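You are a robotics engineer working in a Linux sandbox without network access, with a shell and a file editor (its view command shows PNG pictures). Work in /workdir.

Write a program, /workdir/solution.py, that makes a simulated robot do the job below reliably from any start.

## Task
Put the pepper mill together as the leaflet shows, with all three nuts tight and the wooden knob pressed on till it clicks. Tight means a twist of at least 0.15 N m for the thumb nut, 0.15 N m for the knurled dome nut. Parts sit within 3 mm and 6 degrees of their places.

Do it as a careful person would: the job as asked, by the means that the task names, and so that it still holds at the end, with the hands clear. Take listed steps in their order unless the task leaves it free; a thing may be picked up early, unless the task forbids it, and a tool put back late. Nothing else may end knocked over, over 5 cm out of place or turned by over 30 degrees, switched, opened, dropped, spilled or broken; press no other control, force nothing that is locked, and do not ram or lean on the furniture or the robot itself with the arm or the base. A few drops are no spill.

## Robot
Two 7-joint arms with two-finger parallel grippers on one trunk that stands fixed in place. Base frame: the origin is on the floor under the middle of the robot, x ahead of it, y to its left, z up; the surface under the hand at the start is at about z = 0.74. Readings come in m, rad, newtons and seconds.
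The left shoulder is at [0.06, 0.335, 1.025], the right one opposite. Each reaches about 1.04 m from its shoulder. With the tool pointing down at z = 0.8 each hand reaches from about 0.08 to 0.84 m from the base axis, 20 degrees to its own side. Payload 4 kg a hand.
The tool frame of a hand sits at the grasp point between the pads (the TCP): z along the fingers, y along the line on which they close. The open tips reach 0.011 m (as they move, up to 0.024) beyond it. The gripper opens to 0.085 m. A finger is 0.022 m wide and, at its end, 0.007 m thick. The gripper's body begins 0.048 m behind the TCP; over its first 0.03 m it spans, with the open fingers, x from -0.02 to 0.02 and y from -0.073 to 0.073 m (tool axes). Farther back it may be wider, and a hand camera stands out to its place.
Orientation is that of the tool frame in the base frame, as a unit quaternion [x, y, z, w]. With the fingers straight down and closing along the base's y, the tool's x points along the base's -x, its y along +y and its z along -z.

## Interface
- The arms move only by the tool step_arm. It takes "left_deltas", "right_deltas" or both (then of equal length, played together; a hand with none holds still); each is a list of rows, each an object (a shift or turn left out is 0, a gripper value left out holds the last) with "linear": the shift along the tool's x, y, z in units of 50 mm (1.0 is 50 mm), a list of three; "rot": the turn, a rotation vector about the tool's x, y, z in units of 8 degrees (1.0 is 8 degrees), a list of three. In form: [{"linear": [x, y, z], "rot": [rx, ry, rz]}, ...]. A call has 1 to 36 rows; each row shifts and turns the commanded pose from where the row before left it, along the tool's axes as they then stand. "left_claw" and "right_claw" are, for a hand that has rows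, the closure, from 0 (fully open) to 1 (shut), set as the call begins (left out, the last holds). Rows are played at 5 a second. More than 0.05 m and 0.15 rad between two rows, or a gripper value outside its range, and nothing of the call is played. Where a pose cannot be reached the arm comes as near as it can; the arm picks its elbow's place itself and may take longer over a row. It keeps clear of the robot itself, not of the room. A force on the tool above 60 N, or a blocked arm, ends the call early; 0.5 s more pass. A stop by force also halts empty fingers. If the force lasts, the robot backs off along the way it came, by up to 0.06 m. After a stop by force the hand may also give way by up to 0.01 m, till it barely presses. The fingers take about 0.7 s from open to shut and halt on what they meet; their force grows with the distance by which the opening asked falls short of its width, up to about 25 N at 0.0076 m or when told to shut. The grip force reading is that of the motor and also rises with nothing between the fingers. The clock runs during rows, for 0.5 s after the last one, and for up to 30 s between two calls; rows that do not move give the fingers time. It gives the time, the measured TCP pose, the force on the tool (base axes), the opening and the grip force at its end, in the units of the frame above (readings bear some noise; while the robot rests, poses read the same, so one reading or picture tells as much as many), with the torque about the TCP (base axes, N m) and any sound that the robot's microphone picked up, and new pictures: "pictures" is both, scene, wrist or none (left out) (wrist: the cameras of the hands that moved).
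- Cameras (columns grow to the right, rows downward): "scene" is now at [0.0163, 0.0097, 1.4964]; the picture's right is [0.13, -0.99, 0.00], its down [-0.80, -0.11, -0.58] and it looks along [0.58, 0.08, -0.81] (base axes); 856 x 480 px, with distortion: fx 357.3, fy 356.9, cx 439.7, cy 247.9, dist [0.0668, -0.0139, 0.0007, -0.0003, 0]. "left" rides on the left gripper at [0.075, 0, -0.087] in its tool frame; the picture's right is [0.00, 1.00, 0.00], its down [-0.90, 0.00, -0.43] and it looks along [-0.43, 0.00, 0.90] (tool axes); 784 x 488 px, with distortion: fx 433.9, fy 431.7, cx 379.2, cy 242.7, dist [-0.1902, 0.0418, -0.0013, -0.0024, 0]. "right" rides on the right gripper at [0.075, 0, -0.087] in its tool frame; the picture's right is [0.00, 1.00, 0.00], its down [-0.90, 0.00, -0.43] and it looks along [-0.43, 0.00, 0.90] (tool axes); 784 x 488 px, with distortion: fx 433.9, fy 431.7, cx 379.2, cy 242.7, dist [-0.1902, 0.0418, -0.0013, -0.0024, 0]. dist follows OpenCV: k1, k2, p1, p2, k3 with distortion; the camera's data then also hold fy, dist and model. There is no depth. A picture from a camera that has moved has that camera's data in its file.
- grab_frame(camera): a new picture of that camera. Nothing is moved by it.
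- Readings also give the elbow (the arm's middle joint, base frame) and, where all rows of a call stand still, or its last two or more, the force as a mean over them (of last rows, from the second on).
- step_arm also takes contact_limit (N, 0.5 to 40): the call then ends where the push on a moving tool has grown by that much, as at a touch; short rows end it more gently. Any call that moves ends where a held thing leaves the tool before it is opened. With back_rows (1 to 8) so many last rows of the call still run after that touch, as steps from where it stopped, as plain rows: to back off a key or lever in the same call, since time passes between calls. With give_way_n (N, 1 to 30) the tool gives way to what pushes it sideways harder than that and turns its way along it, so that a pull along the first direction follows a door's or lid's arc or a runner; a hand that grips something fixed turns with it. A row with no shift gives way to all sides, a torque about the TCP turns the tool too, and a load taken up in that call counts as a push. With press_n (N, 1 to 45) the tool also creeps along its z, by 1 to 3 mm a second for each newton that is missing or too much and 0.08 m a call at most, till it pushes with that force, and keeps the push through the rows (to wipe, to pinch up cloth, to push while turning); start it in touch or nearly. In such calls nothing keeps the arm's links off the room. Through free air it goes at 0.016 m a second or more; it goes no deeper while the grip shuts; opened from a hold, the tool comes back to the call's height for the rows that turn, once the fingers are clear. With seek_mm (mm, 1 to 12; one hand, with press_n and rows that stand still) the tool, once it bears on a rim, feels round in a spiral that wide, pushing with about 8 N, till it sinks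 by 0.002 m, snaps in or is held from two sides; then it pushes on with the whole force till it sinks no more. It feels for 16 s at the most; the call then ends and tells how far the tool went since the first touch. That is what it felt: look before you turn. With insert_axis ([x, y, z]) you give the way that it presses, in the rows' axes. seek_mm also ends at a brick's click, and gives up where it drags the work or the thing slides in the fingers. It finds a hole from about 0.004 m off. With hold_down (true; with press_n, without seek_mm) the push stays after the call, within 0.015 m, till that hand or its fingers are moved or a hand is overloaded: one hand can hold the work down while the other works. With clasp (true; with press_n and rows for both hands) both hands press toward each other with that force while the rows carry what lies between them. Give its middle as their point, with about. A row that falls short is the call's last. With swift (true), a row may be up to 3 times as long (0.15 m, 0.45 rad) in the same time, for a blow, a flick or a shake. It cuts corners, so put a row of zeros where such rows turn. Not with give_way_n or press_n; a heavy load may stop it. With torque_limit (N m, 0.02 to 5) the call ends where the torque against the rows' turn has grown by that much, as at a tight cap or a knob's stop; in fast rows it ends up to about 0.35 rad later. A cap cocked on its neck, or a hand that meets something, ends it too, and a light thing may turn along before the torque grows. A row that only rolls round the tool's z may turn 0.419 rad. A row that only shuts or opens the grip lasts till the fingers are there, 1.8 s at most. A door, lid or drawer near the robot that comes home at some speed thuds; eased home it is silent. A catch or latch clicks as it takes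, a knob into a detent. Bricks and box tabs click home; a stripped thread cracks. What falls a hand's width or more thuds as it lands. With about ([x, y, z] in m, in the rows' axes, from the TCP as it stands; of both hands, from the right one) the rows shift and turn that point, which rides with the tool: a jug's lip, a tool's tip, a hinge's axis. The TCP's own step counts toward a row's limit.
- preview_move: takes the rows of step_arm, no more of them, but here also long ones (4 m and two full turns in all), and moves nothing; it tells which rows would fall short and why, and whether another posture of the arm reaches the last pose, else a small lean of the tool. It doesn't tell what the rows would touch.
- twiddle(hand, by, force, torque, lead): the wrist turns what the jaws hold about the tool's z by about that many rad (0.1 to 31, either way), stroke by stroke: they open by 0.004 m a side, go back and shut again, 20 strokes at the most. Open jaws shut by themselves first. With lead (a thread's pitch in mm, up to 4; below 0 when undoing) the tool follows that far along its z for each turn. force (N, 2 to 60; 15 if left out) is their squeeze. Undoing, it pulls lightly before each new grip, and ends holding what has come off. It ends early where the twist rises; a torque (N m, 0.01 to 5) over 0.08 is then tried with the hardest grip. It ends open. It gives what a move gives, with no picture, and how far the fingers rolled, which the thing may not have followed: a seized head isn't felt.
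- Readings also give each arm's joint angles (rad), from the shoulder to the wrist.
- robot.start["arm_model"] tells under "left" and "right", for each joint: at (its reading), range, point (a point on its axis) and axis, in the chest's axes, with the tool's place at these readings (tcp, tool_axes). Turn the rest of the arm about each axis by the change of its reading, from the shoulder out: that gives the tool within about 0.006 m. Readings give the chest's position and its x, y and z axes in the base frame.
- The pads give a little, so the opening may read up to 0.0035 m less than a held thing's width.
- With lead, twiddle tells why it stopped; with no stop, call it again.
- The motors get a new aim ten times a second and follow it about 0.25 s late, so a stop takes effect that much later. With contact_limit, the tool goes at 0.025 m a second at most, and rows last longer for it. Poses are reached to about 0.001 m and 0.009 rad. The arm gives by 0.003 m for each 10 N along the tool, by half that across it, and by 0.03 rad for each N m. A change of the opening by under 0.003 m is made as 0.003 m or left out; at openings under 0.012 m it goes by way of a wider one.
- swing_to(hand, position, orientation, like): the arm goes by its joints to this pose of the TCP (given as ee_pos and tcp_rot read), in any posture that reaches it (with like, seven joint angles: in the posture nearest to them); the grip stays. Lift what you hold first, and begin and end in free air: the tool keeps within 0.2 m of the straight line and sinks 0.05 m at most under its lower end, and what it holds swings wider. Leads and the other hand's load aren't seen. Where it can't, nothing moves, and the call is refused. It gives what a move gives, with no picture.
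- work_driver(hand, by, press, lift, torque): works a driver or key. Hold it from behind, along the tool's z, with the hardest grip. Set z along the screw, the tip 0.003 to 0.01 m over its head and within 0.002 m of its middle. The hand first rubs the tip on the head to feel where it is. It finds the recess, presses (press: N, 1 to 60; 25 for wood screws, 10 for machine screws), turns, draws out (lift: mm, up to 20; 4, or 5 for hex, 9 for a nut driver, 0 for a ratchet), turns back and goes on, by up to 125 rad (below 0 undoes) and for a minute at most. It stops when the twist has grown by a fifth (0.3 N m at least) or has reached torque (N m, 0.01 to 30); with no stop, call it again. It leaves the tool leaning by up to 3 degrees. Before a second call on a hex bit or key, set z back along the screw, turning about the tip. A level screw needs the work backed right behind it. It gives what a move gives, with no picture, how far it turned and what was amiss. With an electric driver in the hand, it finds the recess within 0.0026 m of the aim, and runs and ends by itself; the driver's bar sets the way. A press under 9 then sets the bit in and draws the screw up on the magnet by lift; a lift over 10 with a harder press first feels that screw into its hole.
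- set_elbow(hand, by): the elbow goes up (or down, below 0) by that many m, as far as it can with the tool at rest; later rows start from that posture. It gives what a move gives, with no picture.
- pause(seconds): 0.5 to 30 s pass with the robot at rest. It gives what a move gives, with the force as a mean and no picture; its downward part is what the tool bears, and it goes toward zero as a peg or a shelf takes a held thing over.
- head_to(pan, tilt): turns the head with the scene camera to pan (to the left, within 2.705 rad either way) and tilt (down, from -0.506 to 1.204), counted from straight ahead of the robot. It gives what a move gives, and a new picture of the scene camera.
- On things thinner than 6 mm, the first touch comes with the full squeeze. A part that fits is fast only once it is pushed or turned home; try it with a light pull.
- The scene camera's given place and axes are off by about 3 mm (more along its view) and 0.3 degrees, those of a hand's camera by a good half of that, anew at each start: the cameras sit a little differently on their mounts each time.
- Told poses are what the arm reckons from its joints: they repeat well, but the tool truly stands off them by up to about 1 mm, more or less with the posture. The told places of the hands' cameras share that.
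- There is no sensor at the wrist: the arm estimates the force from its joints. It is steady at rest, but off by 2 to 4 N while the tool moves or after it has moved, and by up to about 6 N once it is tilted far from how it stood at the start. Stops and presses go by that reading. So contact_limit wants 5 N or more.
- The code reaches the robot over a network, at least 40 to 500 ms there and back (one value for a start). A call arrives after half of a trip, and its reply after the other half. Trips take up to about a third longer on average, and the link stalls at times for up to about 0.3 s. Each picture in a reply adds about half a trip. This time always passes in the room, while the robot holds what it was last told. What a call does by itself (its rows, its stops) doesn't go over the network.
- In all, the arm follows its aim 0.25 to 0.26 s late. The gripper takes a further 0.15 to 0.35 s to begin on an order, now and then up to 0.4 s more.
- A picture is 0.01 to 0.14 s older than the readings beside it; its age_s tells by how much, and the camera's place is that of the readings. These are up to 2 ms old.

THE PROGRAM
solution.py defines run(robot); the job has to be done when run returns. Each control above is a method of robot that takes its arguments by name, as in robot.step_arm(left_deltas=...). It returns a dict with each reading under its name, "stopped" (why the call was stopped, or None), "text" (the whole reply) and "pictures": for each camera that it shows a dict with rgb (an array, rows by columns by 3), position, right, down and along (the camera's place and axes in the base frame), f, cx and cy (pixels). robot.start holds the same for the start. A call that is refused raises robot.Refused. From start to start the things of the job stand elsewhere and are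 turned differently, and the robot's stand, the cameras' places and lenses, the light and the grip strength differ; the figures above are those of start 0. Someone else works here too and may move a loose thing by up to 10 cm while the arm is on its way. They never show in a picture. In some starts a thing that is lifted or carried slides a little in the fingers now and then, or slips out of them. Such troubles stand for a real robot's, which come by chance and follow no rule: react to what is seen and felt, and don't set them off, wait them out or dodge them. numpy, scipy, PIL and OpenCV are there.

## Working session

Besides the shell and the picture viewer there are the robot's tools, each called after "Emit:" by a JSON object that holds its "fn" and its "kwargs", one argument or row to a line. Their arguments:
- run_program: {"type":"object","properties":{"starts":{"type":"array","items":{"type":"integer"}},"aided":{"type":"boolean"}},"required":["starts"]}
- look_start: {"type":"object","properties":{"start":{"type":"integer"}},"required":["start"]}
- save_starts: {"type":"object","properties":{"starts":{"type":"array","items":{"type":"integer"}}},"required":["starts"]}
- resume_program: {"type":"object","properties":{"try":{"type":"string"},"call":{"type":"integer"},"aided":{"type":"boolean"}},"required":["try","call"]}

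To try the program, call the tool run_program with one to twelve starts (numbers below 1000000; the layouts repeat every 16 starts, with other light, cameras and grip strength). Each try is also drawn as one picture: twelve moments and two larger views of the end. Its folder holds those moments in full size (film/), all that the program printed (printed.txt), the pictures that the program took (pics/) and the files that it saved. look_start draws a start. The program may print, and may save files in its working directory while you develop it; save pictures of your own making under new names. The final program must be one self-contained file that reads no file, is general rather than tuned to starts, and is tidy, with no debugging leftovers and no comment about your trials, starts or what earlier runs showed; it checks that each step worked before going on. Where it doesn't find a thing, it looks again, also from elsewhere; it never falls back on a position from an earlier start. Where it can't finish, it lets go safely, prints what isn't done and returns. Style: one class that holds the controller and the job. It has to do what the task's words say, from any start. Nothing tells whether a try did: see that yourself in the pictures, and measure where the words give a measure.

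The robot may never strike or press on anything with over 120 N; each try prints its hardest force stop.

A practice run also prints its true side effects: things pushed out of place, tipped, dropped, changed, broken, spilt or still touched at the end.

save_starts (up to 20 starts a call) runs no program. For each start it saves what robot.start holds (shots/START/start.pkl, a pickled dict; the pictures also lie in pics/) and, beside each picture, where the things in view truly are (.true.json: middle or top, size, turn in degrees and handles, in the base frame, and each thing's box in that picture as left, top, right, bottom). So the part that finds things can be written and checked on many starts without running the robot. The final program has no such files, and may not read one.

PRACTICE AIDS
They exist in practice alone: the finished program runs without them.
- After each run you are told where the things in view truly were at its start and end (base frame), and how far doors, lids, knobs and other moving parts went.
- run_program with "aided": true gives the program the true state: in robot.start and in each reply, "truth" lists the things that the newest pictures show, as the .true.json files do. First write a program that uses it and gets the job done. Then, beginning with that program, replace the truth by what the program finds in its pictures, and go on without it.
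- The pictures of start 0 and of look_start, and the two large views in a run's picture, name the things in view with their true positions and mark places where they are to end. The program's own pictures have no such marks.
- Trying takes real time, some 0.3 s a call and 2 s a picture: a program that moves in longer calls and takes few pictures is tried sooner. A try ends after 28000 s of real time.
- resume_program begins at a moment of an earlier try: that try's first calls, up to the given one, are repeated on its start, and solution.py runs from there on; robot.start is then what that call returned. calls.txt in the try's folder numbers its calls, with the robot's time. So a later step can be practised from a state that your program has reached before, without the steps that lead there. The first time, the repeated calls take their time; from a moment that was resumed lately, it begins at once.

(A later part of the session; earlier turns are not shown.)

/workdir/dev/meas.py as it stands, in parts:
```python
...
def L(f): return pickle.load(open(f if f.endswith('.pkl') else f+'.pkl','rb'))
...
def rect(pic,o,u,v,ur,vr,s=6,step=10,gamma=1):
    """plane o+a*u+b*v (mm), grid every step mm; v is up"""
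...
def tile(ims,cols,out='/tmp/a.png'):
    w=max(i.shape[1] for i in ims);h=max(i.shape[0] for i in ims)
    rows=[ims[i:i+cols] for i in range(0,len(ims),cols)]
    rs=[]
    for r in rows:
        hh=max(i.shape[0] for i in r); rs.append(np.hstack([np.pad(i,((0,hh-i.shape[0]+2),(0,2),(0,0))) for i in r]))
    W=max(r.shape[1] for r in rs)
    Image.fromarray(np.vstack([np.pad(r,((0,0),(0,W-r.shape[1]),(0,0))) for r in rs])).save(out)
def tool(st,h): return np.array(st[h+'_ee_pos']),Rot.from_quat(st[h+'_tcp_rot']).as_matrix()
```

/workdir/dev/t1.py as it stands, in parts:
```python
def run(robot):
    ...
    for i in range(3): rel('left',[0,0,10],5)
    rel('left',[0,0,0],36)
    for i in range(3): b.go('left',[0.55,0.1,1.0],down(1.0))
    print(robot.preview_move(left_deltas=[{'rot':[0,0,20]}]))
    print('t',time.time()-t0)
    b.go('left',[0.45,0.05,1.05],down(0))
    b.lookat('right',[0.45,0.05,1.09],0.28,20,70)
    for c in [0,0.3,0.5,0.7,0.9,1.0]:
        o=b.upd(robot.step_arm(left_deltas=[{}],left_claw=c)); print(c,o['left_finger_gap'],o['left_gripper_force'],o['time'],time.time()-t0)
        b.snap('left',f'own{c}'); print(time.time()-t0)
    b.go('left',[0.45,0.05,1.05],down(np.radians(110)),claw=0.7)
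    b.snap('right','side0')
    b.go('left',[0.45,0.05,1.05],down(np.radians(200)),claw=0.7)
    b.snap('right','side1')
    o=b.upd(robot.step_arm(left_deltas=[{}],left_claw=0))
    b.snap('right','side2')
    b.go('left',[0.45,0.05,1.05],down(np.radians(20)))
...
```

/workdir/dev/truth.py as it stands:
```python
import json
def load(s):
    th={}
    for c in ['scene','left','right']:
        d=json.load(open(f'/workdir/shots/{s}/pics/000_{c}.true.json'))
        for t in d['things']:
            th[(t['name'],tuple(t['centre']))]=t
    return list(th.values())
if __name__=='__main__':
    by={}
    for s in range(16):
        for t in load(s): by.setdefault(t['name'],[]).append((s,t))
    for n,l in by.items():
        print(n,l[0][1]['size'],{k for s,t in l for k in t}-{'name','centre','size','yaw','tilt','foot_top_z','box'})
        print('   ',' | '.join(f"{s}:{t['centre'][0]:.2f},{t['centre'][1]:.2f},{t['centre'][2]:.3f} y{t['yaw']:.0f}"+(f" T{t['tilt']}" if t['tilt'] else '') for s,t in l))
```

View /tmp/a.png

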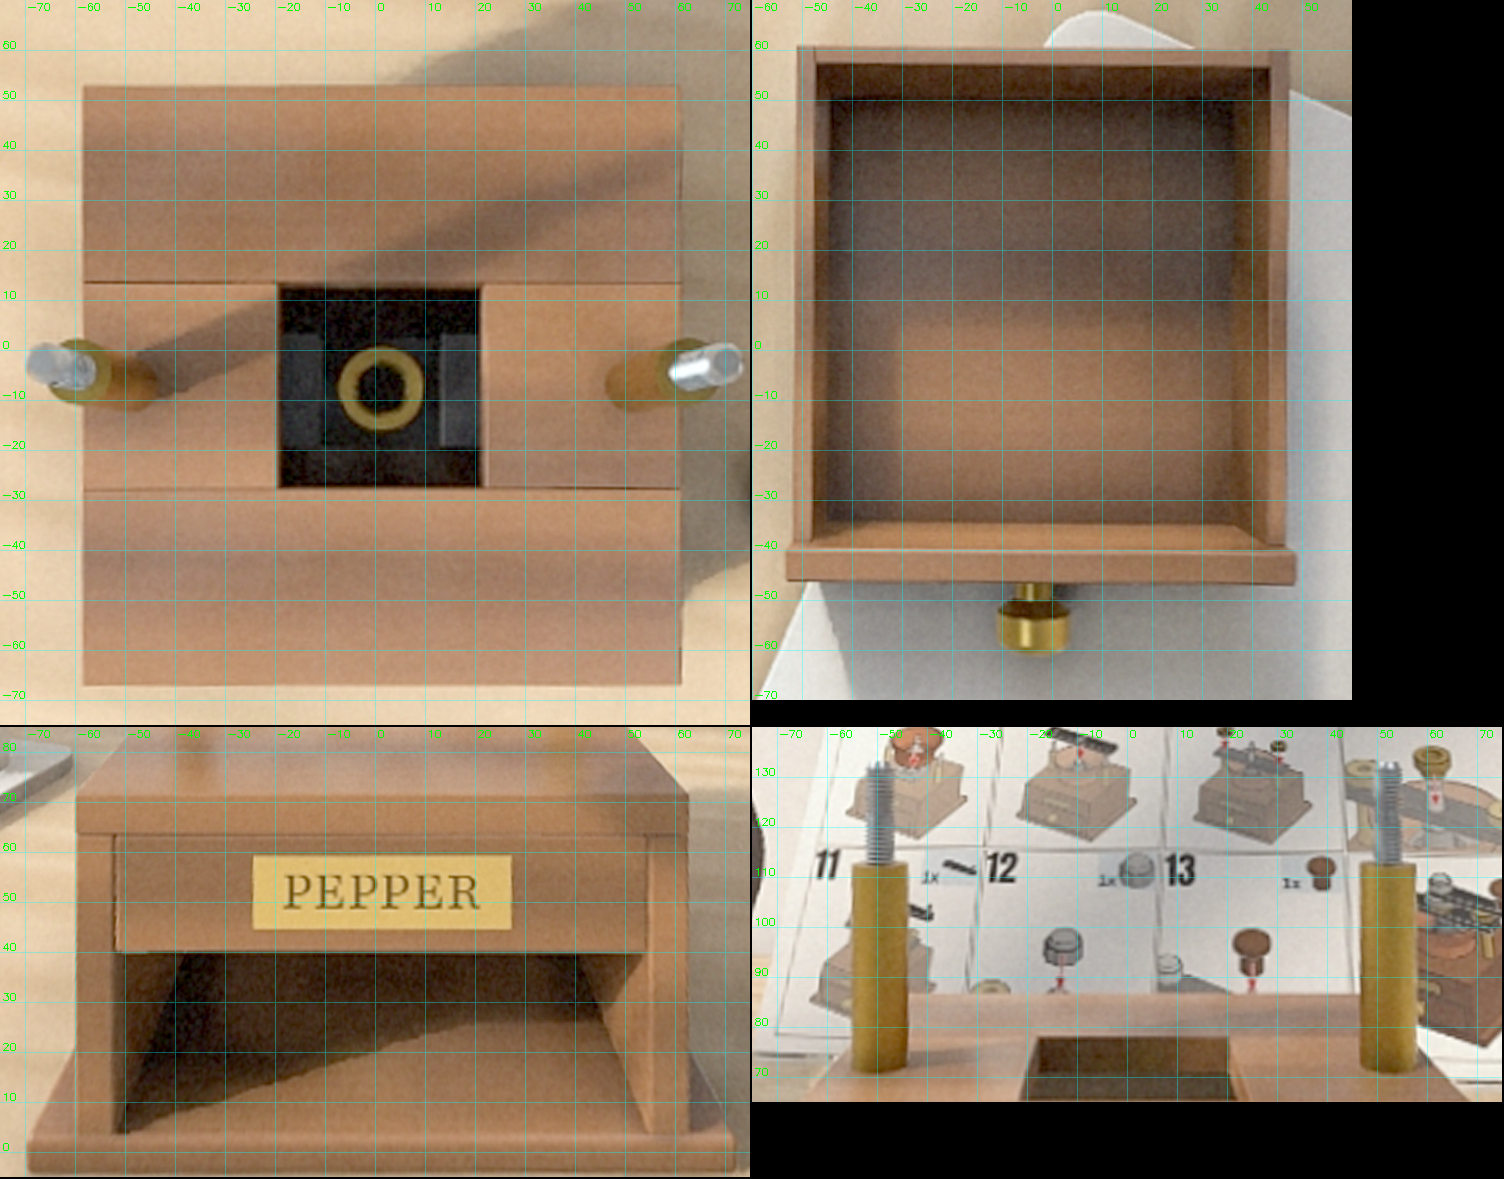

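```bash
cd /workdir/dev; python3 -c "
from meas import *
d='../runs/003_start0/'
Z=np.array([0,0,1.])
def side(n,c,w,h,s=9):
    pic=L(d+n)['pic']; c=np.array(c); v=c-pic['position']; v[2]=0; v/=np.linalg.norm(v); u=np.cross(v,Z)
    return rect(pic,c,u,Z,(-w,w),h,s,5,0.6)
ims=[side('shaft1',[0.648,0.279,0.748],17,(-10,115),7),side('cone1',[0.702,0.46,0.748],20,(-15,52),10),side('hopper1',[0.653,0.38,0.748],48,(-25,72),8)]
pic=L(d+'rb0')['pic']
ims.append(rect(pic,[0.635,-0.192,0.764],[0,-1,0],[1,0,0],(-75,75),(-82,70),6,10,0.5))
ims+=[np.vstack([side('bush1',[0.539,-0.02,0.74],20,(-12,28),11),side('dome1',[0.41,-0.046,0.74],20,(-12,30),11)])]
tile(ims,3)
"
```

```text
(no output)
```

View /tmp/a.png

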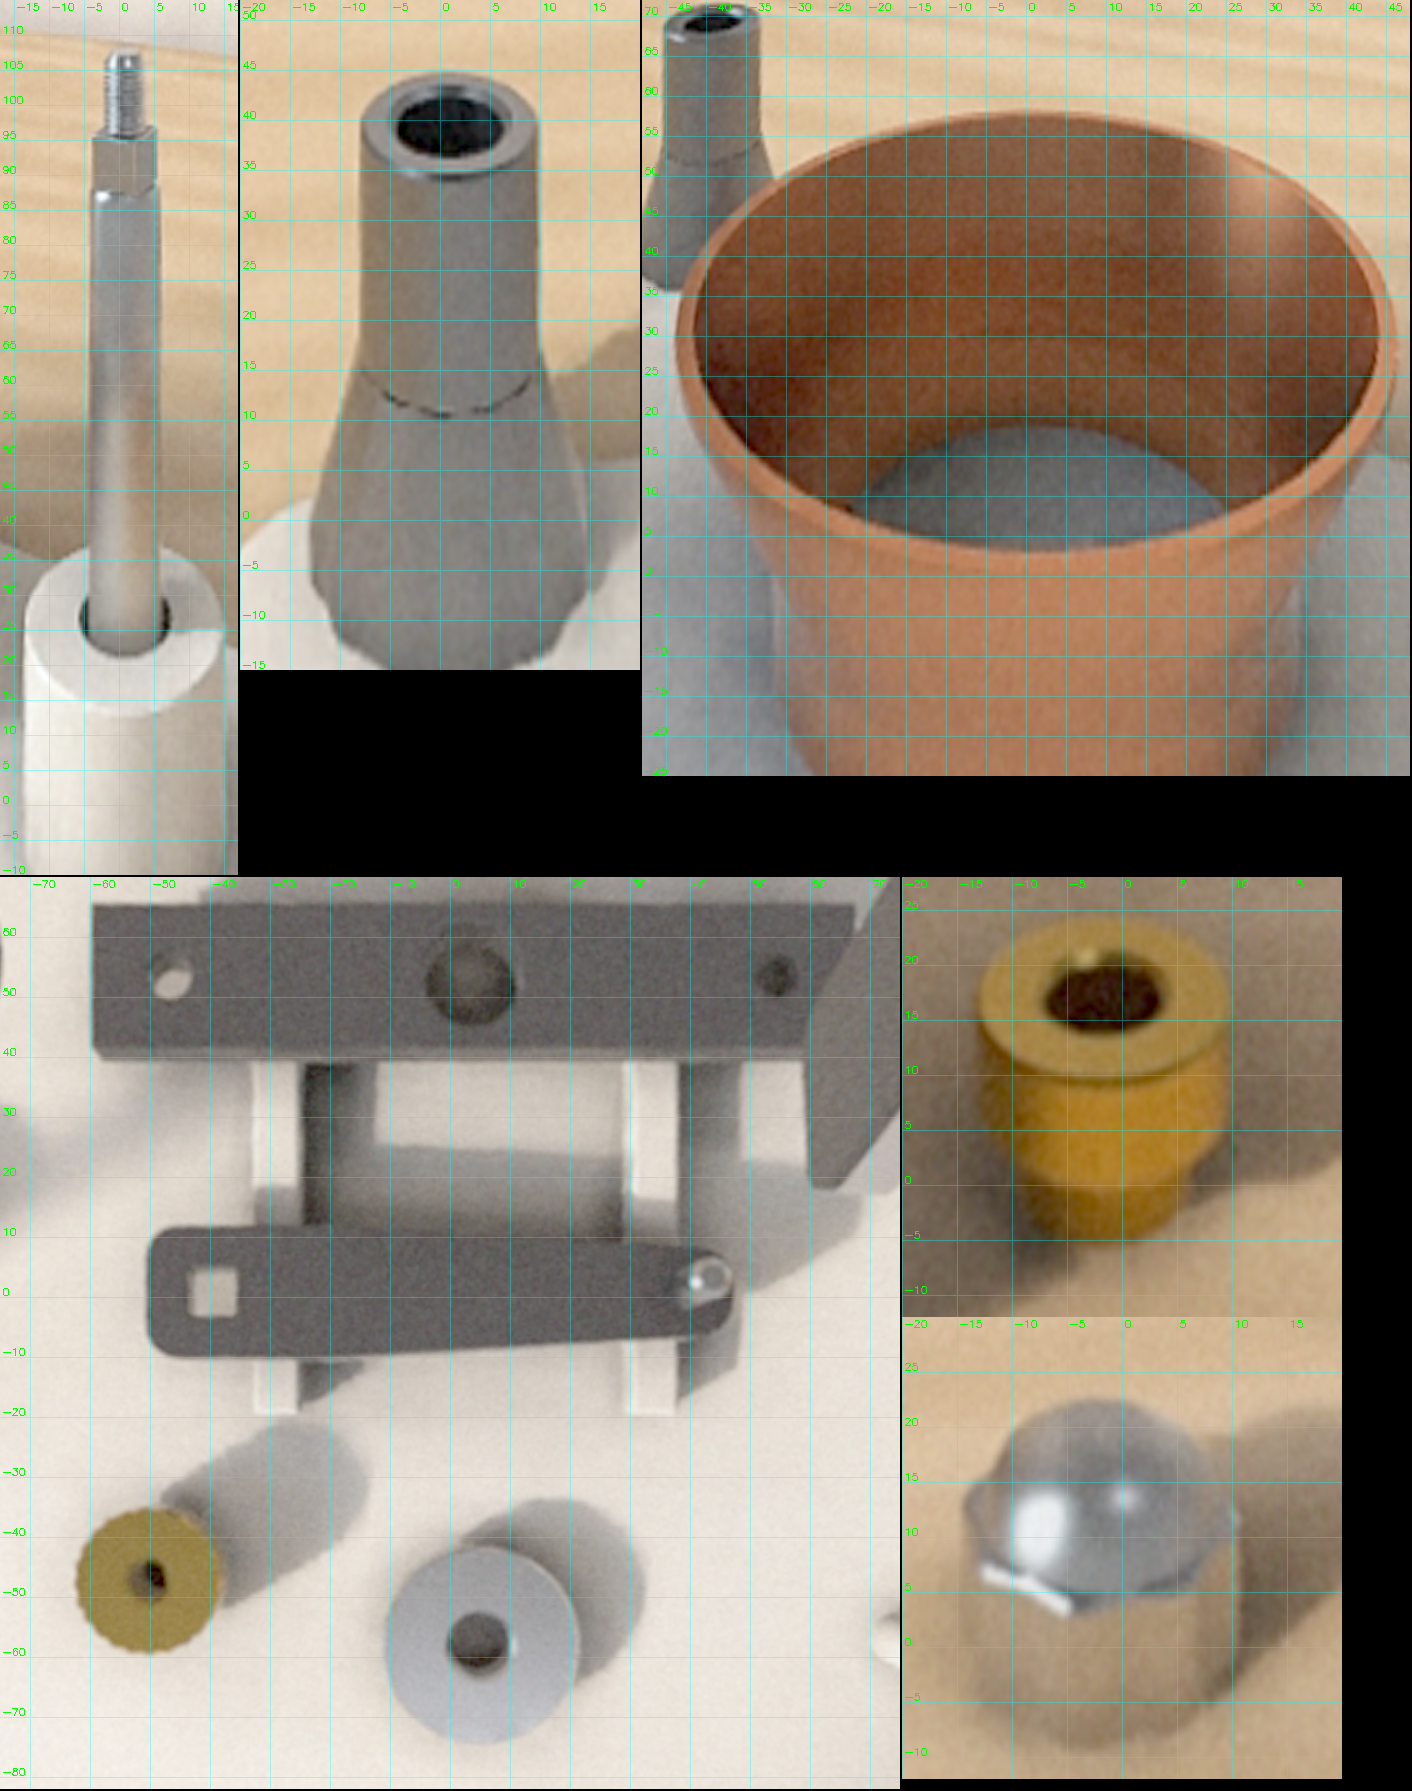

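```bash
mkdir -p /workdir/src; cd /workdir/src; cat > a_geometry.py <<'E'
"""Assembles the pepper mill with two arms, guided by the hand cameras and by touch.

Lengths are in mm and angles in degrees; a pose is a 4x4 matrix in the base frame.
"""
from functools import lru_cache
from types import SimpleNamespace

import cv2
import numpy as np
from scipy.spatial.transform import Rotation

X, Y, Z = np.eye(3)


# ---------------------------------------------------------------- poses

def unit(v):
    v = np.asarray(v, float)
    return v / np.maximum(np.linalg.norm(v, axis=-1, keepdims=True), 1e-12)


def norm(v):
    return float(np.linalg.norm(v))


def pose(position=(0, 0, 0), rotation=None):
    T = np.eye(4)
    T[:3, 3] = position
    if rotation is not None:
        T[:3, :3] = rotation
    return T


def shift(x=0.0, y=0.0, z=0.0):
    return pose((x, y, z))


def turn(vector):
    """The pose that turns by a rotation vector."""
    return pose(rotation=cv2.Rodrigues(np.radians(np.asarray(vector, float)))[0])


def turn_vector(T):
    return np.degrees(Rotation.from_matrix(T[:3, :3]).as_rotvec())


def inverse(T):
    return pose(-T[:3, :3].T @ T[:3, 3], T[:3, :3].T)


def carry(T, points):
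    return np.asarray(points, float) @ T[:3, :3].T + T[:3, 3]


def placed(T, position):
    return pose(position, T[:3, :3])


def moved(T, by):
    return placed(T, T[:3, 3] + by)


def angle(a, b):
    return float(np.degrees(np.arccos(np.clip(unit(a) @ unit(b), -1, 1))))


def bearing(v):
    return float(np.degrees(np.arctan2(v[1], v[0])))


def heading(degrees):
    return np.array([np.cos(np.radians(degrees)), np.sin(np.radians(degrees)), 0.0])


def wrapped(degrees, period=360.0):
    return (degrees + period / 2) % period - period / 2


def swing(a, b):
    """The shortest turn that takes direction a to direction b."""
    axis = np.cross(a, b)
    return turn(unit(axis if norm(axis) > 1e-9 else X) * angle(a, b))


def pointing_down(yaw, pitch=0.0):
    """A tool whose camera faces the bearing yaw, its fingers raised that way by pitch."""
    return turn(Z * yaw) @ turn(-Y * pitch) @ np.diag([-1.0, 1.0, -1.0, 1.0])


# ---------------------------------------------------------------- shapes

def shape(edges=(), skin=(), bands=(), hulls=()):
    """Edge samples (place, direction, both faces' normals), skin samples (place, normal)
    and what blocks the sight: bands of revolution and convex hulls."""
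    def stack(rows, *size):
        return np.concatenate([np.zeros((0, *size))] + [np.reshape(r, (-1, *size)) for r in rows])
    return SimpleNamespace(edges=stack(edges, 4, 3), skin=stack(skin, 2, 3),
                           bands=stack(bands, 6), hulls=stack(hulls, 6, 4))


def joined(*shapes):
    return shape(*([getattr(s, key) for s in shapes] for key in ("edges", "skin", "bands", "hulls")))


def posed(s, T):
    """The shape in another frame; one with bands may only be shifted and turned about z."""
    R, p = T[:3, :3], T[:3, 3]
    edges, skin, hulls = s.edges @ R.T, s.skin @ R.T, s.hulls.copy()
    edges[:, 0] += p
    skin[:, 0] += p
    hulls[..., :3] = s.hulls[..., :3] @ R.T
    hulls[..., 3] += hulls[..., :3] @ p
    bands = s.bands + [0, 0, 0, p[2], 0, p[2]]
    bands[:, :2] = s.bands[:, :2] @ R[:2, :2].T + p[:2]
    return shape([edges], [skin], [bands], [hulls])


def bundle(*columns):
    return np.stack(np.broadcast_arrays(*columns), -2)


def steps(length, pitch):
    count = max(1, int(round(length / pitch)))
    return ((np.arange(count) + 0.5) / count)[:, None]


def spokes(count):
    a = 2 * np.pi * steps(count, 1)[:, 0]
    radial = np.stack([np.cos(a), np.sin(a), 0 * a], -1)
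    return radial, np.cross(Z, radial)


def line(a, b, first, second, pitch=2.0):
    a, b = np.array(a, float), np.array(b, float)
    return bundle(a + steps(norm(b - a), pitch) * (b - a), unit(b - a), first, second)


def lathe(section, pitch=1.5):
    """A body of revolution about z from its closed counter-clockwise (r, z) section."""
    ends = np.array(section, float)
    runs = np.roll(ends, -1, 0) - ends
    normals = unit(runs[:, ::-1] * [1, -1])
    edges, skin, bands = [], [], []
    for i, ((r, z), (dr, dz), (nr, nz)) in enumerate(zip(ends, runs, normals)):
        if r == 0 and dr == 0:
            continue
        bands.append([0, 0, r, z, r + dr, z + (dz or 0.02)])
        if r > 0:
            out, along = spokes(max(12, round(2 * np.pi * r / pitch)))
            before = normals[i - 1]
            edges.append(bundle(r * out + z * Z, along, nr * out + nz * Z, before[0] * out + before[1] * Z))
        out, along = spokes(36)
        for t in steps(np.hypot(dr, dz), pitch)[:, 0]:
            if dz:
                faces = [nr * unit(out + side * np.tan(np.pi / 36) * along) + nz * Z for side in (1, -1)]
                edges.append(bundle((r + t * dr) * out + (z + t * dz) * Z, unit(dr * out + dz * Z), *faces))
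            ring, _ = spokes(max(4, round(2 * np.pi * (r + t * dr) / pitch)))
            skin.append(bundle((r + t * dr) * ring + (z + t * dz) * Z, nr * ring + nz * Z))
    return shape(edges, skin, bands)


def rod(radius, z0, z1):
    return lathe([(0, z0), (radius, z0), (radius, z1), (0, z1)])


def block(x0, x1, y0, y1, z0, z1, pitch=2.5):
    """A box that hides things and has a skin, but no edges."""
    low, high = np.array([x0, y0, z0], float), np.array([x1, y1, z1], float)
    skin = []
    for k in range(3):
        for level, sign in ((low[k], -1), (high[k], 1)):
            spans = [[level] if j == k else np.linspace(low[j], high[j], 2 + int((high[j] - low[j]) / pitch))
                     for j in range(3)]
            skin.append(bundle(np.stack(np.meshgrid(*spans), -1).reshape(-1, 3), sign * np.eye(3)[k]))
    planes = np.c_[np.r_[np.eye(3), -np.eye(3)], np.r_[high, -low]]
    return shape(skin=skin, hulls=[planes])


def frame(corners, z0, z1, pitch=2.0):
    """The edges of an upright prism with counter-clockwise corners."""
    corners = np.c_[np.array(corners, float), np.zeros(len(corners))]
    nexts = np.roll(corners, -1, 0)
    out = unit(np.cross(nexts - corners, Z))
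    edges = []
    for i, (a, b) in enumerate(zip(corners, nexts)):
        edges += [line(a + z1 * Z, b + z1 * Z, Z, out[i], pitch), line(a + z0 * Z, b + z0 * Z, -Z, out[i], pitch),
                  line(a + z0 * Z, a + z1 * Z, out[i - 1], out[i], pitch)]
    return shape(edges)


def rectangle(x0, x1, y0, y1):
    return [(x0, y0), (x1, y0), (x1, y1), (x0, y1)]


def box(x0, x1, y0, y1, z0, z1, pitch=2.0):
    return joined(block(x0, x1, y0, y1, z0, z1), frame(rectangle(x0, x1, y0, y1), z0, z1, pitch))


def mark(corners, normal, pitch=2.0):
    """A closed line on a face: the mouth of a hole or the border of a label."""
    corners = np.array(corners, float)
    return shape([line(a, b, normal, unit(normal + 2 * unit(np.cross(normal, b - a))), pitch)
                  for a, b in zip(corners, np.roll(corners, -1, 0))])


def mouths(corners, z0, z1, pitch=1.5):
    """Both ends of a hole through a plate."""
    return joined(*(mark([(x, y, z) for x, y in corners], normal, pitch) for z, normal in ((z0, -Z), (z1, Z))))


def circle(radius, x=0.0):
    count = max(12, round(4 * radius))
    return spokes(count)[0][:, :2] * radius / np.cos(np.pi / count) + (x, 0)


def blocked(s, points, eye):
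    """For each point, whether the shape stands between it and the eye."""
    rays = eye - points
    hit = np.zeros(len(points), bool)
    with np.errstate(all="ignore"):
        if len(s.bands):
            cx, cy, r0, z0, r1, z1 = s.bands.T
            slope = (r1 - r0) / (z1 - z0)
            px, py, pz = points[:, :1] - cx, points[:, 1:2] - cy, points[:, 2:]
            dx, dy, dz = rays[:, :1], rays[:, 1:2], rays[:, 2:]
            r, dr = r0 + slope * (pz - z0), slope * dz
            a, b, c = dx * dx + dy * dy - dr * dr, px * dx + py * dy - r * dr, px * px + py * py - r * r
            root = np.sqrt(b * b - a * c)
            for t in ((-b - root) / a, (-b + root) / a):
                z = pz + t * dz
                hit |= ((t > 0) & (t < 1) & ((z - z0) * (z - z1) <= 0)).any(1)
        if len(s.hulls):
            planes = s.hulls.reshape(-1, 4)
            rate = (rays @ planes[:, :3].T).reshape(-1, len(s.hulls), 6) + 1e-9
            t = (planes[:, 3] - points @ planes[:, :3].T).reshape(rate.shape) / rate
            enter, leave = np.where(rate < 0, t, 0).max(2), np.where(rate > 0, t, 1).min(2)
            hit |= (np.maximum(enter, 0) < np.minimum(leave, 1)).any(1)
    return hit


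E
cat > b_parts.py <<'E'
# ---------------------------------------------------------------- the gripper

def tip_reach(gap):
    """How far the finger tips stand beyond the TCP at this opening."""
    return np.sqrt(57.15 ** 2 - (gap / 2 - 4.9) ** 2) - 32.0


def link(a, b, half_width, half_thickness):
    """A bar between two (y, z) points of the tool frame."""
    run = np.subtract(b, a)
    bar = block(-half_width, half_width, -half_thickness, norm(run) + half_thickness,
                -half_thickness, half_thickness, 5.0)
    return posed(bar, shift(0, *a) @ turn(X * bearing(run)))


@lru_cache(maxsize=None)
def gripper_at(gap):
    half, tip = gap / 2, tip_reach(gap)
    finger = joined(block(-11, 11, half, half + 7.6, tip - 38, tip),
                    block(-11, 11, half + 7.6, half + 14, tip - 38, tip - 5.5, 4.0),
                    block(-15, 15, half, half + 18, tip - 57, tip - 35, 5.0),
                    block(-14, 14, half + 18, half + 33, tip - 57, tip - 42, 5.0),
                    link((half + 8, tip - 61), (13, -82), 19.5, 7.5),
                    link((half + 26, tip - 50), (62, -68 - gap / 5), 13.5, 7.5))
    return joined(finger, posed(finger, turn(Z * 180)),
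                  block(-15, 15, -42, 42, -100, -48, 6.0), block(-39, 39, -39, 39, -330, -100, 12.0),
                  block(-56, -30, -18, 18, -121, -81, 7.0), block(60, 98, -20, 20, -118, -92, 7.0),
                  block(35, 86, -49, 49, -169, -142, 9.0), block(82, 98, -20, 20, -92, -90, 7.0))


def gripper(gap):
    return gripper_at(round(float(gap) * 2) / 2)


# ---------------------------------------------------------------- the mill's parts

TABLE, BOARD = 740.0, 748.0
DECK, SHOULDER, POST_TOP, POST_X = 74.0, 114.0, 135.0, 51.0
CRANK_ARM = 78.0


def case_shape():
    body = [block(-60, -20.5, -60, 60, 6, DECK), block(20.5, 60, -60, 60, 6, DECK),
            block(-20.5, 20.5, -60, -20.5, 6, DECK), block(-20.5, 20.5, 20.5, 60, 6, DECK),
            frame(rectangle(-60, 60, -60, 60), 6, DECK, 3.0), box(-70, 70, -60, 70, 0, 6, 3.0)]
    marks = [mark([(x, y, DECK) for x, y in rectangle(-20.5, 20.5, -20.5, 20.5)], Z),
             mark([(x, -60, z) for x, z in rectangle(-52, 52, 6, 42)], -Y, 3.0),
             mark([(x, -60, z) for x, z in rectangle(-25.5, 25.5, 47, 61.5)], -Y)]
    post = lathe([(0, DECK), (5.5, DECK), (5.5, SHOULDER), (2.8, SHOULDER), (2.8, POST_TOP - 1), (1.8, POST_TOP),
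                  (0, POST_TOP)])
    return joined(*body, *marks, *(posed(post, shift(side * POST_X)) for side in (-1, 1)))


def drawer_shape():
    """Its origin is under the middle of its front face."""
    walls = [block(-49, -45.5, 6, 107, 0, 31), block(45.5, 49, 6, 107, 0, 31), block(-49, 49, 103.5, 107, 0, 31),
             block(-49, 49, 6, 107, 0, 3), box(-51, 51, 0, 6, 0, 34, 3.0), block(-6, 6, -18, -8, 11, 23)]
    rims = [frame(rectangle(-49, 49, 6, 107), 0, 31, 3.0),
            mark([(x, y, 31) for x, y in rectangle(-45.5, 45.5, 5, 103.5)], Z, 3.0)]
    knob = posed(shape([rod(7.5, 8, 18).edges]), shift(z=17) @ turn(X * 90))
    return joined(*walls, *rims, knob)


def crank_shape():
    """Its origin is under the square hole."""
    outline = [(-11, -7.5), (-9.8, -9.8), (-7, -11), (8, -11), (80, -7.2), (84, -5.2), (86, -2), (86, 2),
               (84, 5.2), (80, 7.2), (8, 11), (-7, 11), (-9.8, 9.8), (-11, 7.5)]
    return joined(frame(outline, 0, 8), block(-10, 30, -10, 10, 0, 8), block(30, 84, -7.2, 7.2, 0, 8),
                  mouths(rectangle(-4, 4, -4, 4), 0, 8), posed(rod(3, 8, 26), shift(CRANK_ARM)))


SHAPES = {
    "case": case_shape(),
    "drawer": drawer_shape(),
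    "burr": joined(box(-20, 20, -20, 20, 0, 30), mouths(circle(16.3), 0, 30)),
    "shaft": joined(rod(5, 0, 89), box(-3.6, 3.6, -3.6, 3.6, 89, 97, 1.5),
                    lathe([(0, 97), (2.8, 97), (2.8, 108), (1.8, 109), (0, 109)])),
    "cone": lathe([(5.5, 0), (13.6, 0), (9, 20), (9, 42), (5.5, 42)]),
    "hopper": lathe([(29, 0), (31, 0), (31.5, 12), (42, 40), (40, 40), (29.5, 12)], 2.5),
    "bridge": joined(box(-63, 63, -12, 12, 0, 8), mouths(circle(7.5), 0, 8),
                     *(mouths(circle(3.8, side * POST_X), 0, 8) for side in (-1, 1))),
    "nut": lathe([(3.3, 0), (12.2, 0), (12.2, 12), (3.3, 12)]),
    "bush": lathe([(5.5, 0), (7, 0), (7, 7.5), (11.2, 7.5), (11.2, 17), (5.5, 17)]),
    "collar": lathe([(5.5, 0), (16.5, 0), (16.5, 8), (5.5, 8)]),
    "crank": crank_shape(),
    "dome": lathe([(3, 0), (12, 0), (12, 12), (10, 12), (8.8, 15.3), (5.5, 18), (0, 19), (0, 12), (3, 12)]),
    "knob": lathe([(3, 0), (9, 0), (9, 18), (13, 20), (15, 24), (14.4, 28), (11, 32), (5, 34), (0, 34),
                   (0, 18), (3, 18)]),
}
HOLDER = lathe([(6.2, 0), (14, 0), (14, 30), (6.2, 30)])


E
cat > c_vision.py <<'E'
# ---------------------------------------------------------------- pictures

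def make_view(picture, correction=np.eye(4)):
    """A picture with its camera's pose and its colour gradients."""
    axes = np.stack([picture["right"], picture["down"], picture["along"]], 1)
    told = pose(np.array(picture["position"]) * 1000, Rotation.from_matrix(axes).as_matrix())
    rgb = cv2.GaussianBlur(picture["rgb"].astype(np.float32), (0, 0), 0.9)
    slopes = [cv2.Sobel(rgb, cv2.CV_32F, dx, 1 - dx, scale=1 / 8) for dx in (1, 0)]
    level = cv2.GaussianBlur(rgb.mean(2), (0, 0), 3.0) + 25
    grain = float(np.median(np.linalg.norm(slopes[0][::4, ::4], axis=2)))
    return SimpleNamespace(T=told @ correction, told=told, rgb=rgb, slopes=slopes, screens=[], responses={},
                           faint=np.maximum(0.035 * level, 2.2 * grain), size=np.array(rgb.shape[1::-1]),
                           focal=np.array([picture["f"], picture["fy"]]), dist=np.array(picture["dist"]),
                           centre=np.array([picture["cx"], picture["cy"]]))


def project(view, points, camera=None):
    T = view.T if camera is None else camera
    q = (points - T[:3, 3]) @ T[:3, :3]
    depth = np.maximum(q[..., 2], 1e-3)
    x, y = np.clip(q[..., 0] / depth, -2, 2), np.clip(q[..., 1] / depth, -2, 2)
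    k1, k2, p1, p2, k3 = view.dist
    rr = x * x + y * y
    gain = 1 + rr * (k1 + rr * (k2 + rr * k3))
    return np.stack([x * gain + 2 * p1 * x * y + p2 * (rr + 2 * x * x),
                     y * gain + 2 * p2 * x * y + p1 * (rr + 2 * y * y)], -1) * view.focal + view.centre


def on_level(view, pixels, z):
    """Where the rays through these pixels meet the height z."""
    flat = (np.reshape(pixels, (-1, 1, 2)) - view.centre) / view.focal
    flat = cv2.undistortPointsIter(flat, np.eye(3), view.dist, None, None, (3, 30, 1e-7))[:, 0]
    rays = np.c_[flat, np.ones(len(flat))] @ view.T[:3, :3].T
    return view.T[:3, 3] + rays * ((z - view.T[2, 3]) / np.minimum(rays[:, 2], -0.05))[:, None]


def sample(image, pixels):
    pixels = pixels.astype(np.float32)
    return cv2.remap(image, pixels[..., 0], pixels[..., 1], cv2.INTER_LINEAR, borderMode=cv2.BORDER_REPLICATE)


def in_sight(view, points, screens=()):
    """Which points lie in the picture with none of the (shape, pose) screens before them."""
    pixels = project(view, points)
    seen = ((pixels > 3) & (pixels < view.size - 4)).all(1) & ((points - view.T[:3, 3]) @ view.T[:3, 2] > 20)
    for s, T in [*view.screens, *screens]:
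        back = inverse(T)
        if seen.any():
            seen[seen] = ~blocked(s, carry(back, points[seen]), carry(back, view.T[:3, 3]))
    return seen


def outline(view, s, T, screens=(), most=400):
    """The shape's edge samples that show in the view: places, directions and weights."""
    eye = carry(inverse(T), view.T[:3, 3])
    sight = unit(eye - s.edges[:, 0])
    first, second = (sight * s.edges[:, 2]).sum(1), (sight * s.edges[:, 3]).sum(1)
    rim = first * second < 0
    crease = (first > 0) & (second > 0) & ((s.edges[:, 2] * s.edges[:, 3]).sum(1) < 0.7)
    length = np.linalg.norm(np.cross(sight, s.edges[:, 1]), axis=1)
    index = np.flatnonzero((rim | crease) & (length > 0.25))
    index = index[np.linspace(0, len(index) - 1, min(len(index), 2 * most)).astype(int)]
    lifted = s.edges[index, 0] + 0.3 * unit(s.edges[index, 2] + s.edges[index, 3]) + 0.5 * sight[index]
    index = index[in_sight(view, carry(T, lifted), [(s, T), *screens])]
    index = index[np.linspace(0, len(index) - 1, min(len(index), most)).astype(int)]
    return s.edges[index, 0], s.edges[index, 1], np.where(rim[index], 1.0, 0.5) * length[index]


def in_picture(view, T, places, directions, camera=None):
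    """Pixels and normals of edge samples."""
    pixels = project(view, carry(T, places), camera)
    along = unit(project(view, carry(T, places + 0.1 * directions), camera) - pixels)
    return pixels, along[:, ::-1] * [1, -1]


def nearest_edges(view, pixels, normals, reach):
    """Along each normal: how far off the likeliest edge lies, and how clear it is (0 to 1)."""
    offsets = np.arange(-np.ceil(reach) - 1, np.ceil(reach) + 1.1, 0.5)
    track = pixels[:, None] + offsets[:, None] * normals[:, None]
    gx, gy = (sample(g, track) for g in view.slopes)
    nx, ny = normals[:, :1, None], normals[:, 1:, None]
    across, askew = np.linalg.norm(gx * nx + gy * ny, axis=2), np.linalg.norm(gy * nx - gx * ny, axis=2)
    ratio = np.maximum(across - askew, 0) / sample(view.faint, track)
    clarity = (ratio ** 2 / (1 + ratio ** 2))[:, 2:-2]
    before, here, after = across[:, :-4], across[:, 2:-2], across[:, 4:]
    clarity *= (here >= across[:, 1:-3]) & (here > across[:, 3:-1])
    rows = np.arange(len(pixels))
    best = (clarity * np.exp(-(offsets[2:-2] / reach) ** 2)).argmax(1)
    a, b, c = before[rows, best], here[rows, best], after[rows, best]
    return offsets[2 + best] + np.clip(0.5 * (c - a) / np.maximum(2 * b - a - c, 1e-6), -0.5, 0.5), clarity[rows, best]


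def support(views, s, T, screens=(), slack=1.2):
    """The share of the shape's edges that the views bear out."""
    found = total = 0.0
    for view in views:
        places, directions, weights = outline(view, s, T, screens)
        if len(places):
            offsets, clarity = nearest_edges(view, *in_picture(view, T, places, directions), 2.0)
            found += (weights * clarity * np.exp(-0.5 * (offsets / slack) ** 2)).sum()
            total += weights.sum()
    return found / max(total, 12.0)


def nudged(T, x, pivot=(0, 0, 0)):
    """The pose shifted by x[:3] and turned about the pivot by x[3:6], in its own axes."""
    return T @ pose(x[:3] + pivot) @ turn(x[3:6]) @ pose(np.negative(pivot))


def adjust(views, layout, spread, reaches=(6, 4, 2.5, 1.5, 1.5), screens=()):
    """Finds the parameters x for which the shapes' edges best meet those in the views.

    layout(x) gives the (shape, pose) pairs and each view's camera pose; x is expected
    within spread of zero. Returns x and its remaining uncertainty.
    """
    spread = np.asarray(spread, float)
    x, information = np.zeros(len(spread)), np.eye(len(spread))
    for reach in reaches:
        things, cameras = layout(x)
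        matches = []
        for v, view in enumerate(views):
            view = SimpleNamespace(**{**vars(view), "T": cameras[v]})
            for k, (s, T) in enumerate(things):
                places, directions, weights = outline(view, s, T, [*screens, *things[:k], *things[k + 1:]])
                if len(places):
                    pixels, normals = in_picture(view, T, places, directions)
                    offsets, clarity = nearest_edges(view, pixels, normals, reach)
                    matches.append((v, k, places, normals, (pixels * normals).sum(1) + offsets, weights * clarity))
        if not matches:
            break

        def misses(values):
            now, lenses = layout(values)
            return np.concatenate([(project(views[v], carry(now[k][1], places), lenses[v]) * normals).sum(1) - aims
                                   for v, k, places, normals, aims, _ in matches])

        trust = np.concatenate([m[-1] for m in matches])
        start = misses(x)
        slopes = np.stack([(misses(x + 0.01 * e) - start) * 100 for e in np.eye(len(x))], 1) * spread
        step = np.zeros(len(x))
        for _ in range(4):
            weights = trust / (1 + ((start + slopes @ step) / (0.4 * reach)) ** 2) ** 2 / max(1.0, reach / 2) ** 2
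            information = slopes.T @ (slopes * weights[:, None]) + np.eye(len(x))
            step = -np.linalg.solve(information, slopes.T @ (weights * start) + x / spread)
        x = x + step * spread
    return x, np.sqrt(np.diag(np.linalg.inv(information))) * spread


def refine(views, s, T, spread=(5, 5, 5, 10, 10, 10), reaches=(6, 4, 2.5, 1.5, 1.5), screens=()):
    pivot = s.skin[:, 0].mean(0)
    cameras = [view.T for view in views]
    x, _ = adjust(views, lambda x: ([(s, nudged(T, x, pivot))], cameras), spread, reaches, screens)
    return nudged(T, x, pivot)


E
cd ../dev; cat > lib.py <<'E'
import glob,pickle,sys,time,json
for f in sorted(glob.glob('/workdir/src/[a-y]_*.py')): exec(compile(open(f).read(),f,'exec'))
from meas import L,tile
np.set_printoptions(precision=2,suppress=True,linewidth=200)
NAMES={'pepper mill case':'case','mill drawer':'drawer','square outer burr':'burr','mill shaft':'shaft','cone burr':'cone','copper hopper':'hopper','mill bridge':'bridge','brass bush':'bush','steel collar':'collar','mill crank':'crank','thumb nut':'nut','knurled dome nut':'dome','wooden crank knob':'knob'}
MID={'case':(0,5,67.5),'drawer':(0,44.5,17),'burr':(0,0,15),'shaft':(0,0,54.5),'cone':(0,0,21),'hopper':(0,0,20),'bridge':(0,0,4),'bush':(0,0,8.5),'collar':(0,0,4),'crank':(37.5,0,13),'nut':(0,0,7),'dome':(0,0,9.5),'knob':(0,0,17)}
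def tpose(t):
    k=NAMES[t['name']]; return pose(np.array(t['centre'])*1000)@turn(Z*t['yaw'])@pose(-np.array(MID[k],float))
def toolT(st,h): return pose(np.array(st[h+'_ee_pos'])*1000,Rotation.from_quat(st[h+'_tcp_rot']).as_matrix())
def loadview(f,h=None,corr=np.eye(4)):
    a=L(f); v=make_view(a['pic'],corr); v.raw=a['pic']['rgb']; v.truth=a.get('truth'); v.st=a['st']
    v.screens=[(gripper(a['st'][k+'_finger_gap']*1000),toolT(a['st'],k)) for k in('left','right')]
    return v
def overlay(v,things,size=420,pad=12,screens=(),gamma=0.7,box=None,dots=True):
    pts=[]
    for k,(s,T) in enumerate(things):
        p,d,w=outline(v,s,T,[*screens,*things[:k],*things[k+1:]])
        if len(p):
            px,n=in_picture(v,T,p,d); o,c=nearest_edges(v,px,n,2.0); pts.append(np.c_[px,o,c])
    pts=np.concatenate(pts) if pts else np.array([[392,244,0,0.]])
    lo,hi=(pts[:,:2].min(0)-pad,pts[:,:2].max(0)+pad) if box is None else (np.array(box[:2]),np.array(box[2:]))
    k=size/max(hi-lo); c=(lo+hi)/2; wh=np.ceil((hi-lo)*k).astype(int)
    M=np.array([[-k,0,wh[0]/2+k*c[0]],[0,-k,wh[1]/2+k*c[1]]])
    im=cv2.warpAffine((255*(v.raw/255.)**gamma).astype(np.uint8),M,tuple(wh),flags=cv2.INTER_CUBIC)
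    for x,y,o,cl in pts if dots else []:
        q=M@[x,y,1]; cv2.circle(im,(int(q[0]*16),int(q[1]*16)),16,(0,255,0) if abs(o)<0.8 and cl>0.3 else (255,0,255) if cl>0.3 else (0,120,255),-1,cv2.LINE_AA,4)
    return im
def label(im,t):
    cv2.putText(im,t,(2,12),0,0.45,(0,0,0),3); cv2.putText(im,t,(2,12),0,0.45,(255,255,0),1); return im
def show(T): return f"p{T[:3,3]} tilt {angle(T[:3,2],Z):.1f} yaw {bearing(T[:3,0]):.1f}"
E
cat > fit0.py <<'E'
from lib import *
import truth
d='../runs/003_start0/'
tr={NAMES[t['name']]:t for t in truth.load(0) if t['name'] in NAMES}
ims=[]
for k,fs in [('case',['case0','case1','case2']),('drawer',['drawer0','drawer1']),('hopper',['hopper0','hopper1']),('burr',['burr0','burr1']),('crank',['rb0','rb1']),('bridge',['rb0','rb1'])]:
    vs=[loadview(d+f) for f in fs]; T0=tpose(tr[k]); t=time.time()
    T=refine(vs,SHAPES[k],T0,reaches=(12,8,6,4,2.5,1.5,1.5))
    print(k,show(T0),'->',show(T),support(vs,SHAPES[k],T),time.time()-t)
    ims+=[overlay(v,[(SHAPES[k],T)],510) for v in vs]
tile(ims[:7]+ims[9:],3)
E
python3 fit0.py
```

```text
case p[551.05  92.3  739.5 ] tilt 0.0 yaw -82.0 -> p[548.64  91.06 739.12] tilt 0.3 yaw -81.8 0.6608990965865925 0.24482417106628418
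drawer p[501.52 391.02 748.  ] tilt 0.0 yaw 15.0 -> p[500.94 389.06 746.08] tilt 0.4 yaw 14.4 0.5448712522764749 0.10988712310791016
hopper p[653. 380. 748.] tilt 0.0 yaw -99.0 -> p[650.71 378.54 747.11] tilt 0.3 yaw -96.7 0.5932172804660595 0.08252859115600586
burr p[482. 286. 748.] tilt 0.0 yaw 20.0 -> p[480.8  284.84 746.04] tilt 0.8 yaw 19.9 0.8026124746766401 0.05088376998901367
crank p[ 635.  -154.5  756. ] tilt 0.0 yaw -90.0 -> p[ 635.78 -152.37  756.97] tilt 0.3 yaw -89.9 0.6348937918338474 0.06432700157165527
bridge p[ 687. -198.  756.] tilt 0.0 yaw -90.0 -> p[ 688.3  -195.45  757.08] tilt 1.1 yaw -90.0 0.7367830296235145 0.06985950469970703
```

View /tmp/a.png

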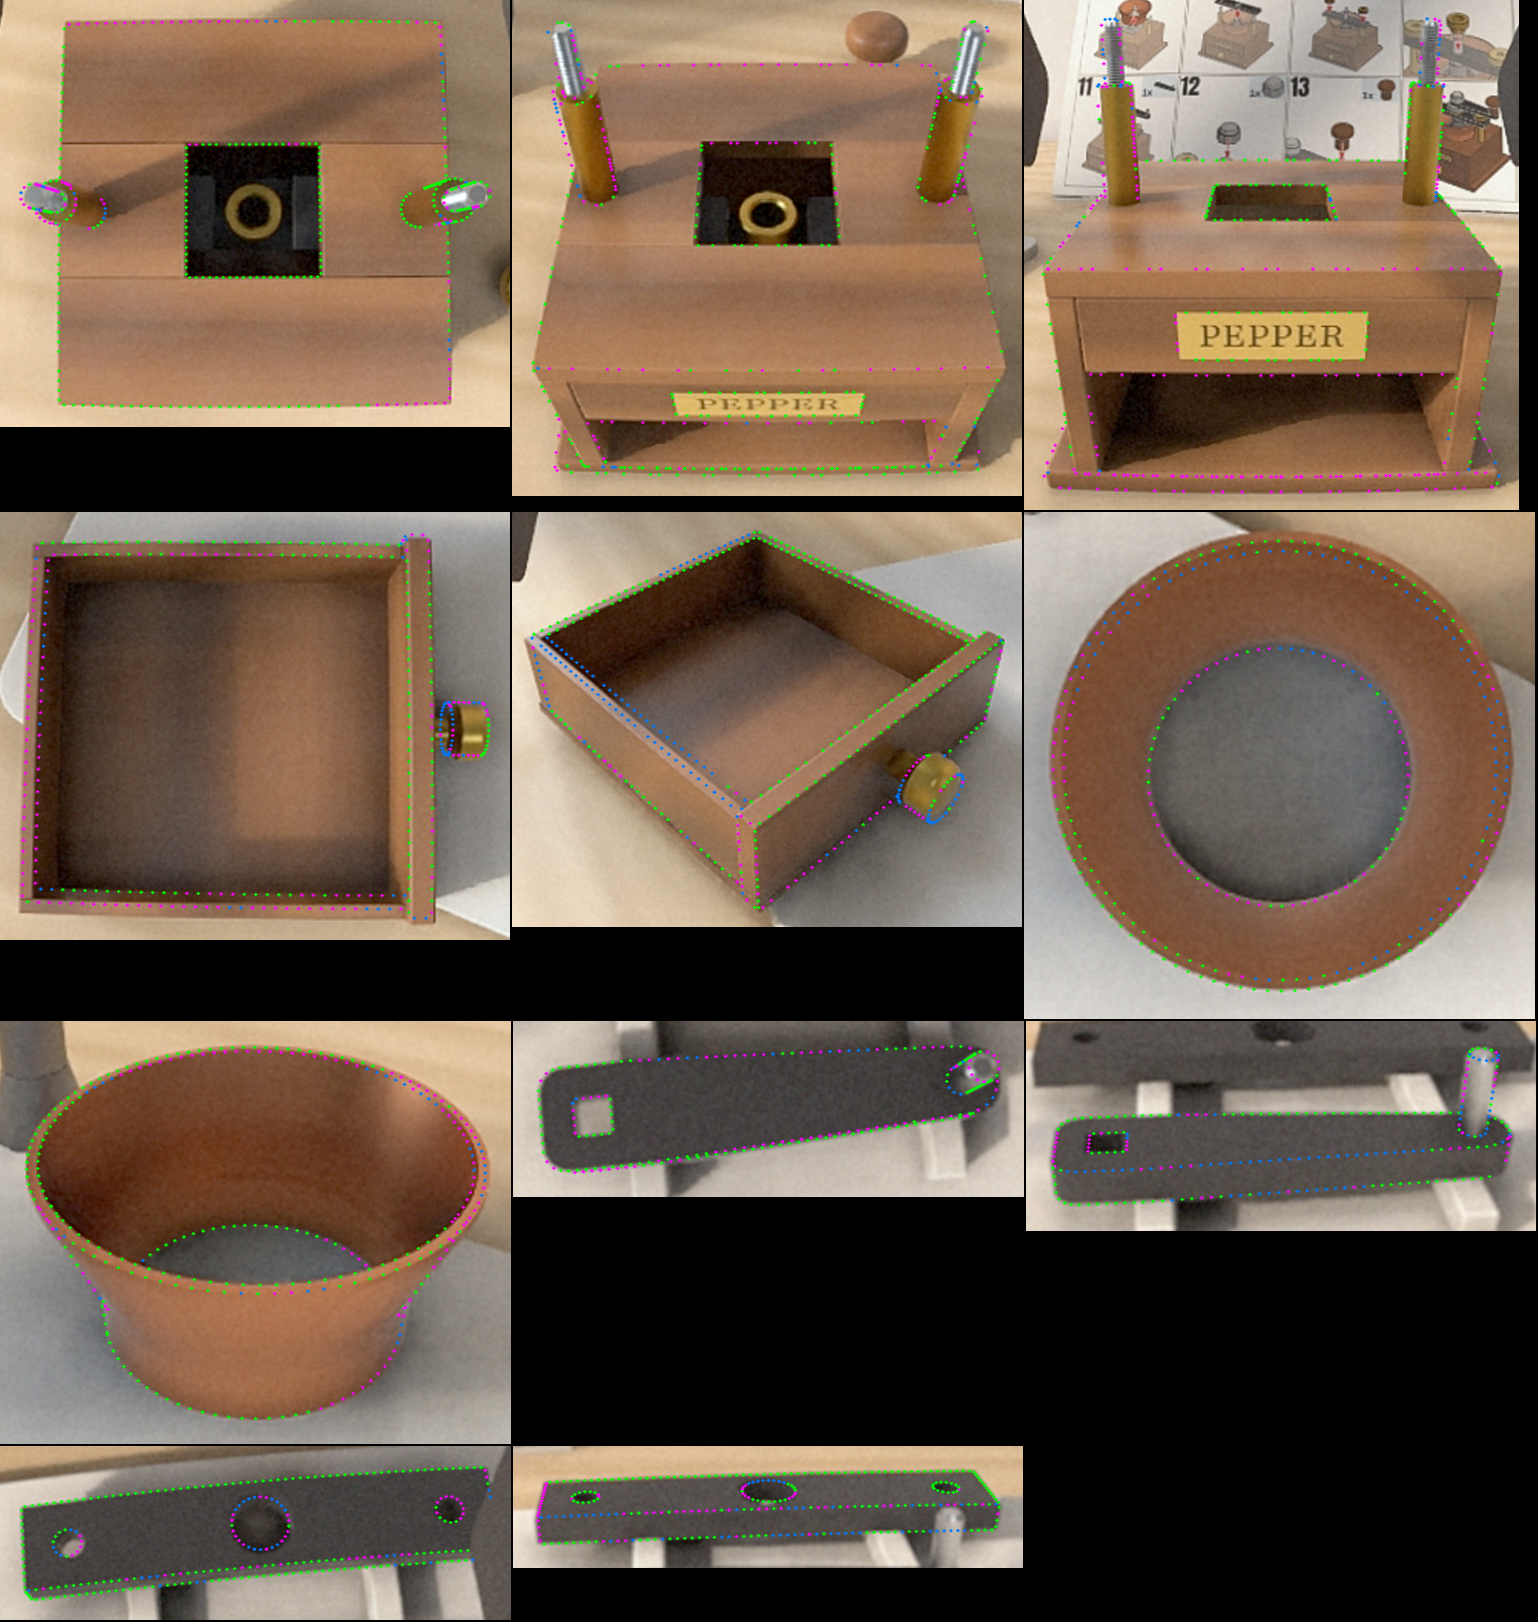

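```bash
cd /workdir/dev; cat > pad0.py <<'E'
from lib import *
def pads(gap):
    half,tip=gap/2,tip_reach(gap)
    f=joined(box(-11,11,half+1.2,half+7.55,tip-37.5,tip),box(-11,11,half,half+1.2,tip-37.5,tip))
    return joined(f,posed(f,turn(Z*180)))
ims=[]
for n in ['own0','own0.7']:
    v=loadview('../runs/004_start0/'+n); v.screens=[]
    T=toolT(v.st,'left'); s=pads(v.st['left_finger_gap']*1000)
    for bx in ([(120,290,250,450),(510,290,640,450)] if n=='own0' else [(270,270,480,420)]):
        ims.append(overlay(v,[(s,T)],620,box=bx,gamma=0.5))
tile(ims,3)
E
python3 pad0.py
```

```text
(no output)
```

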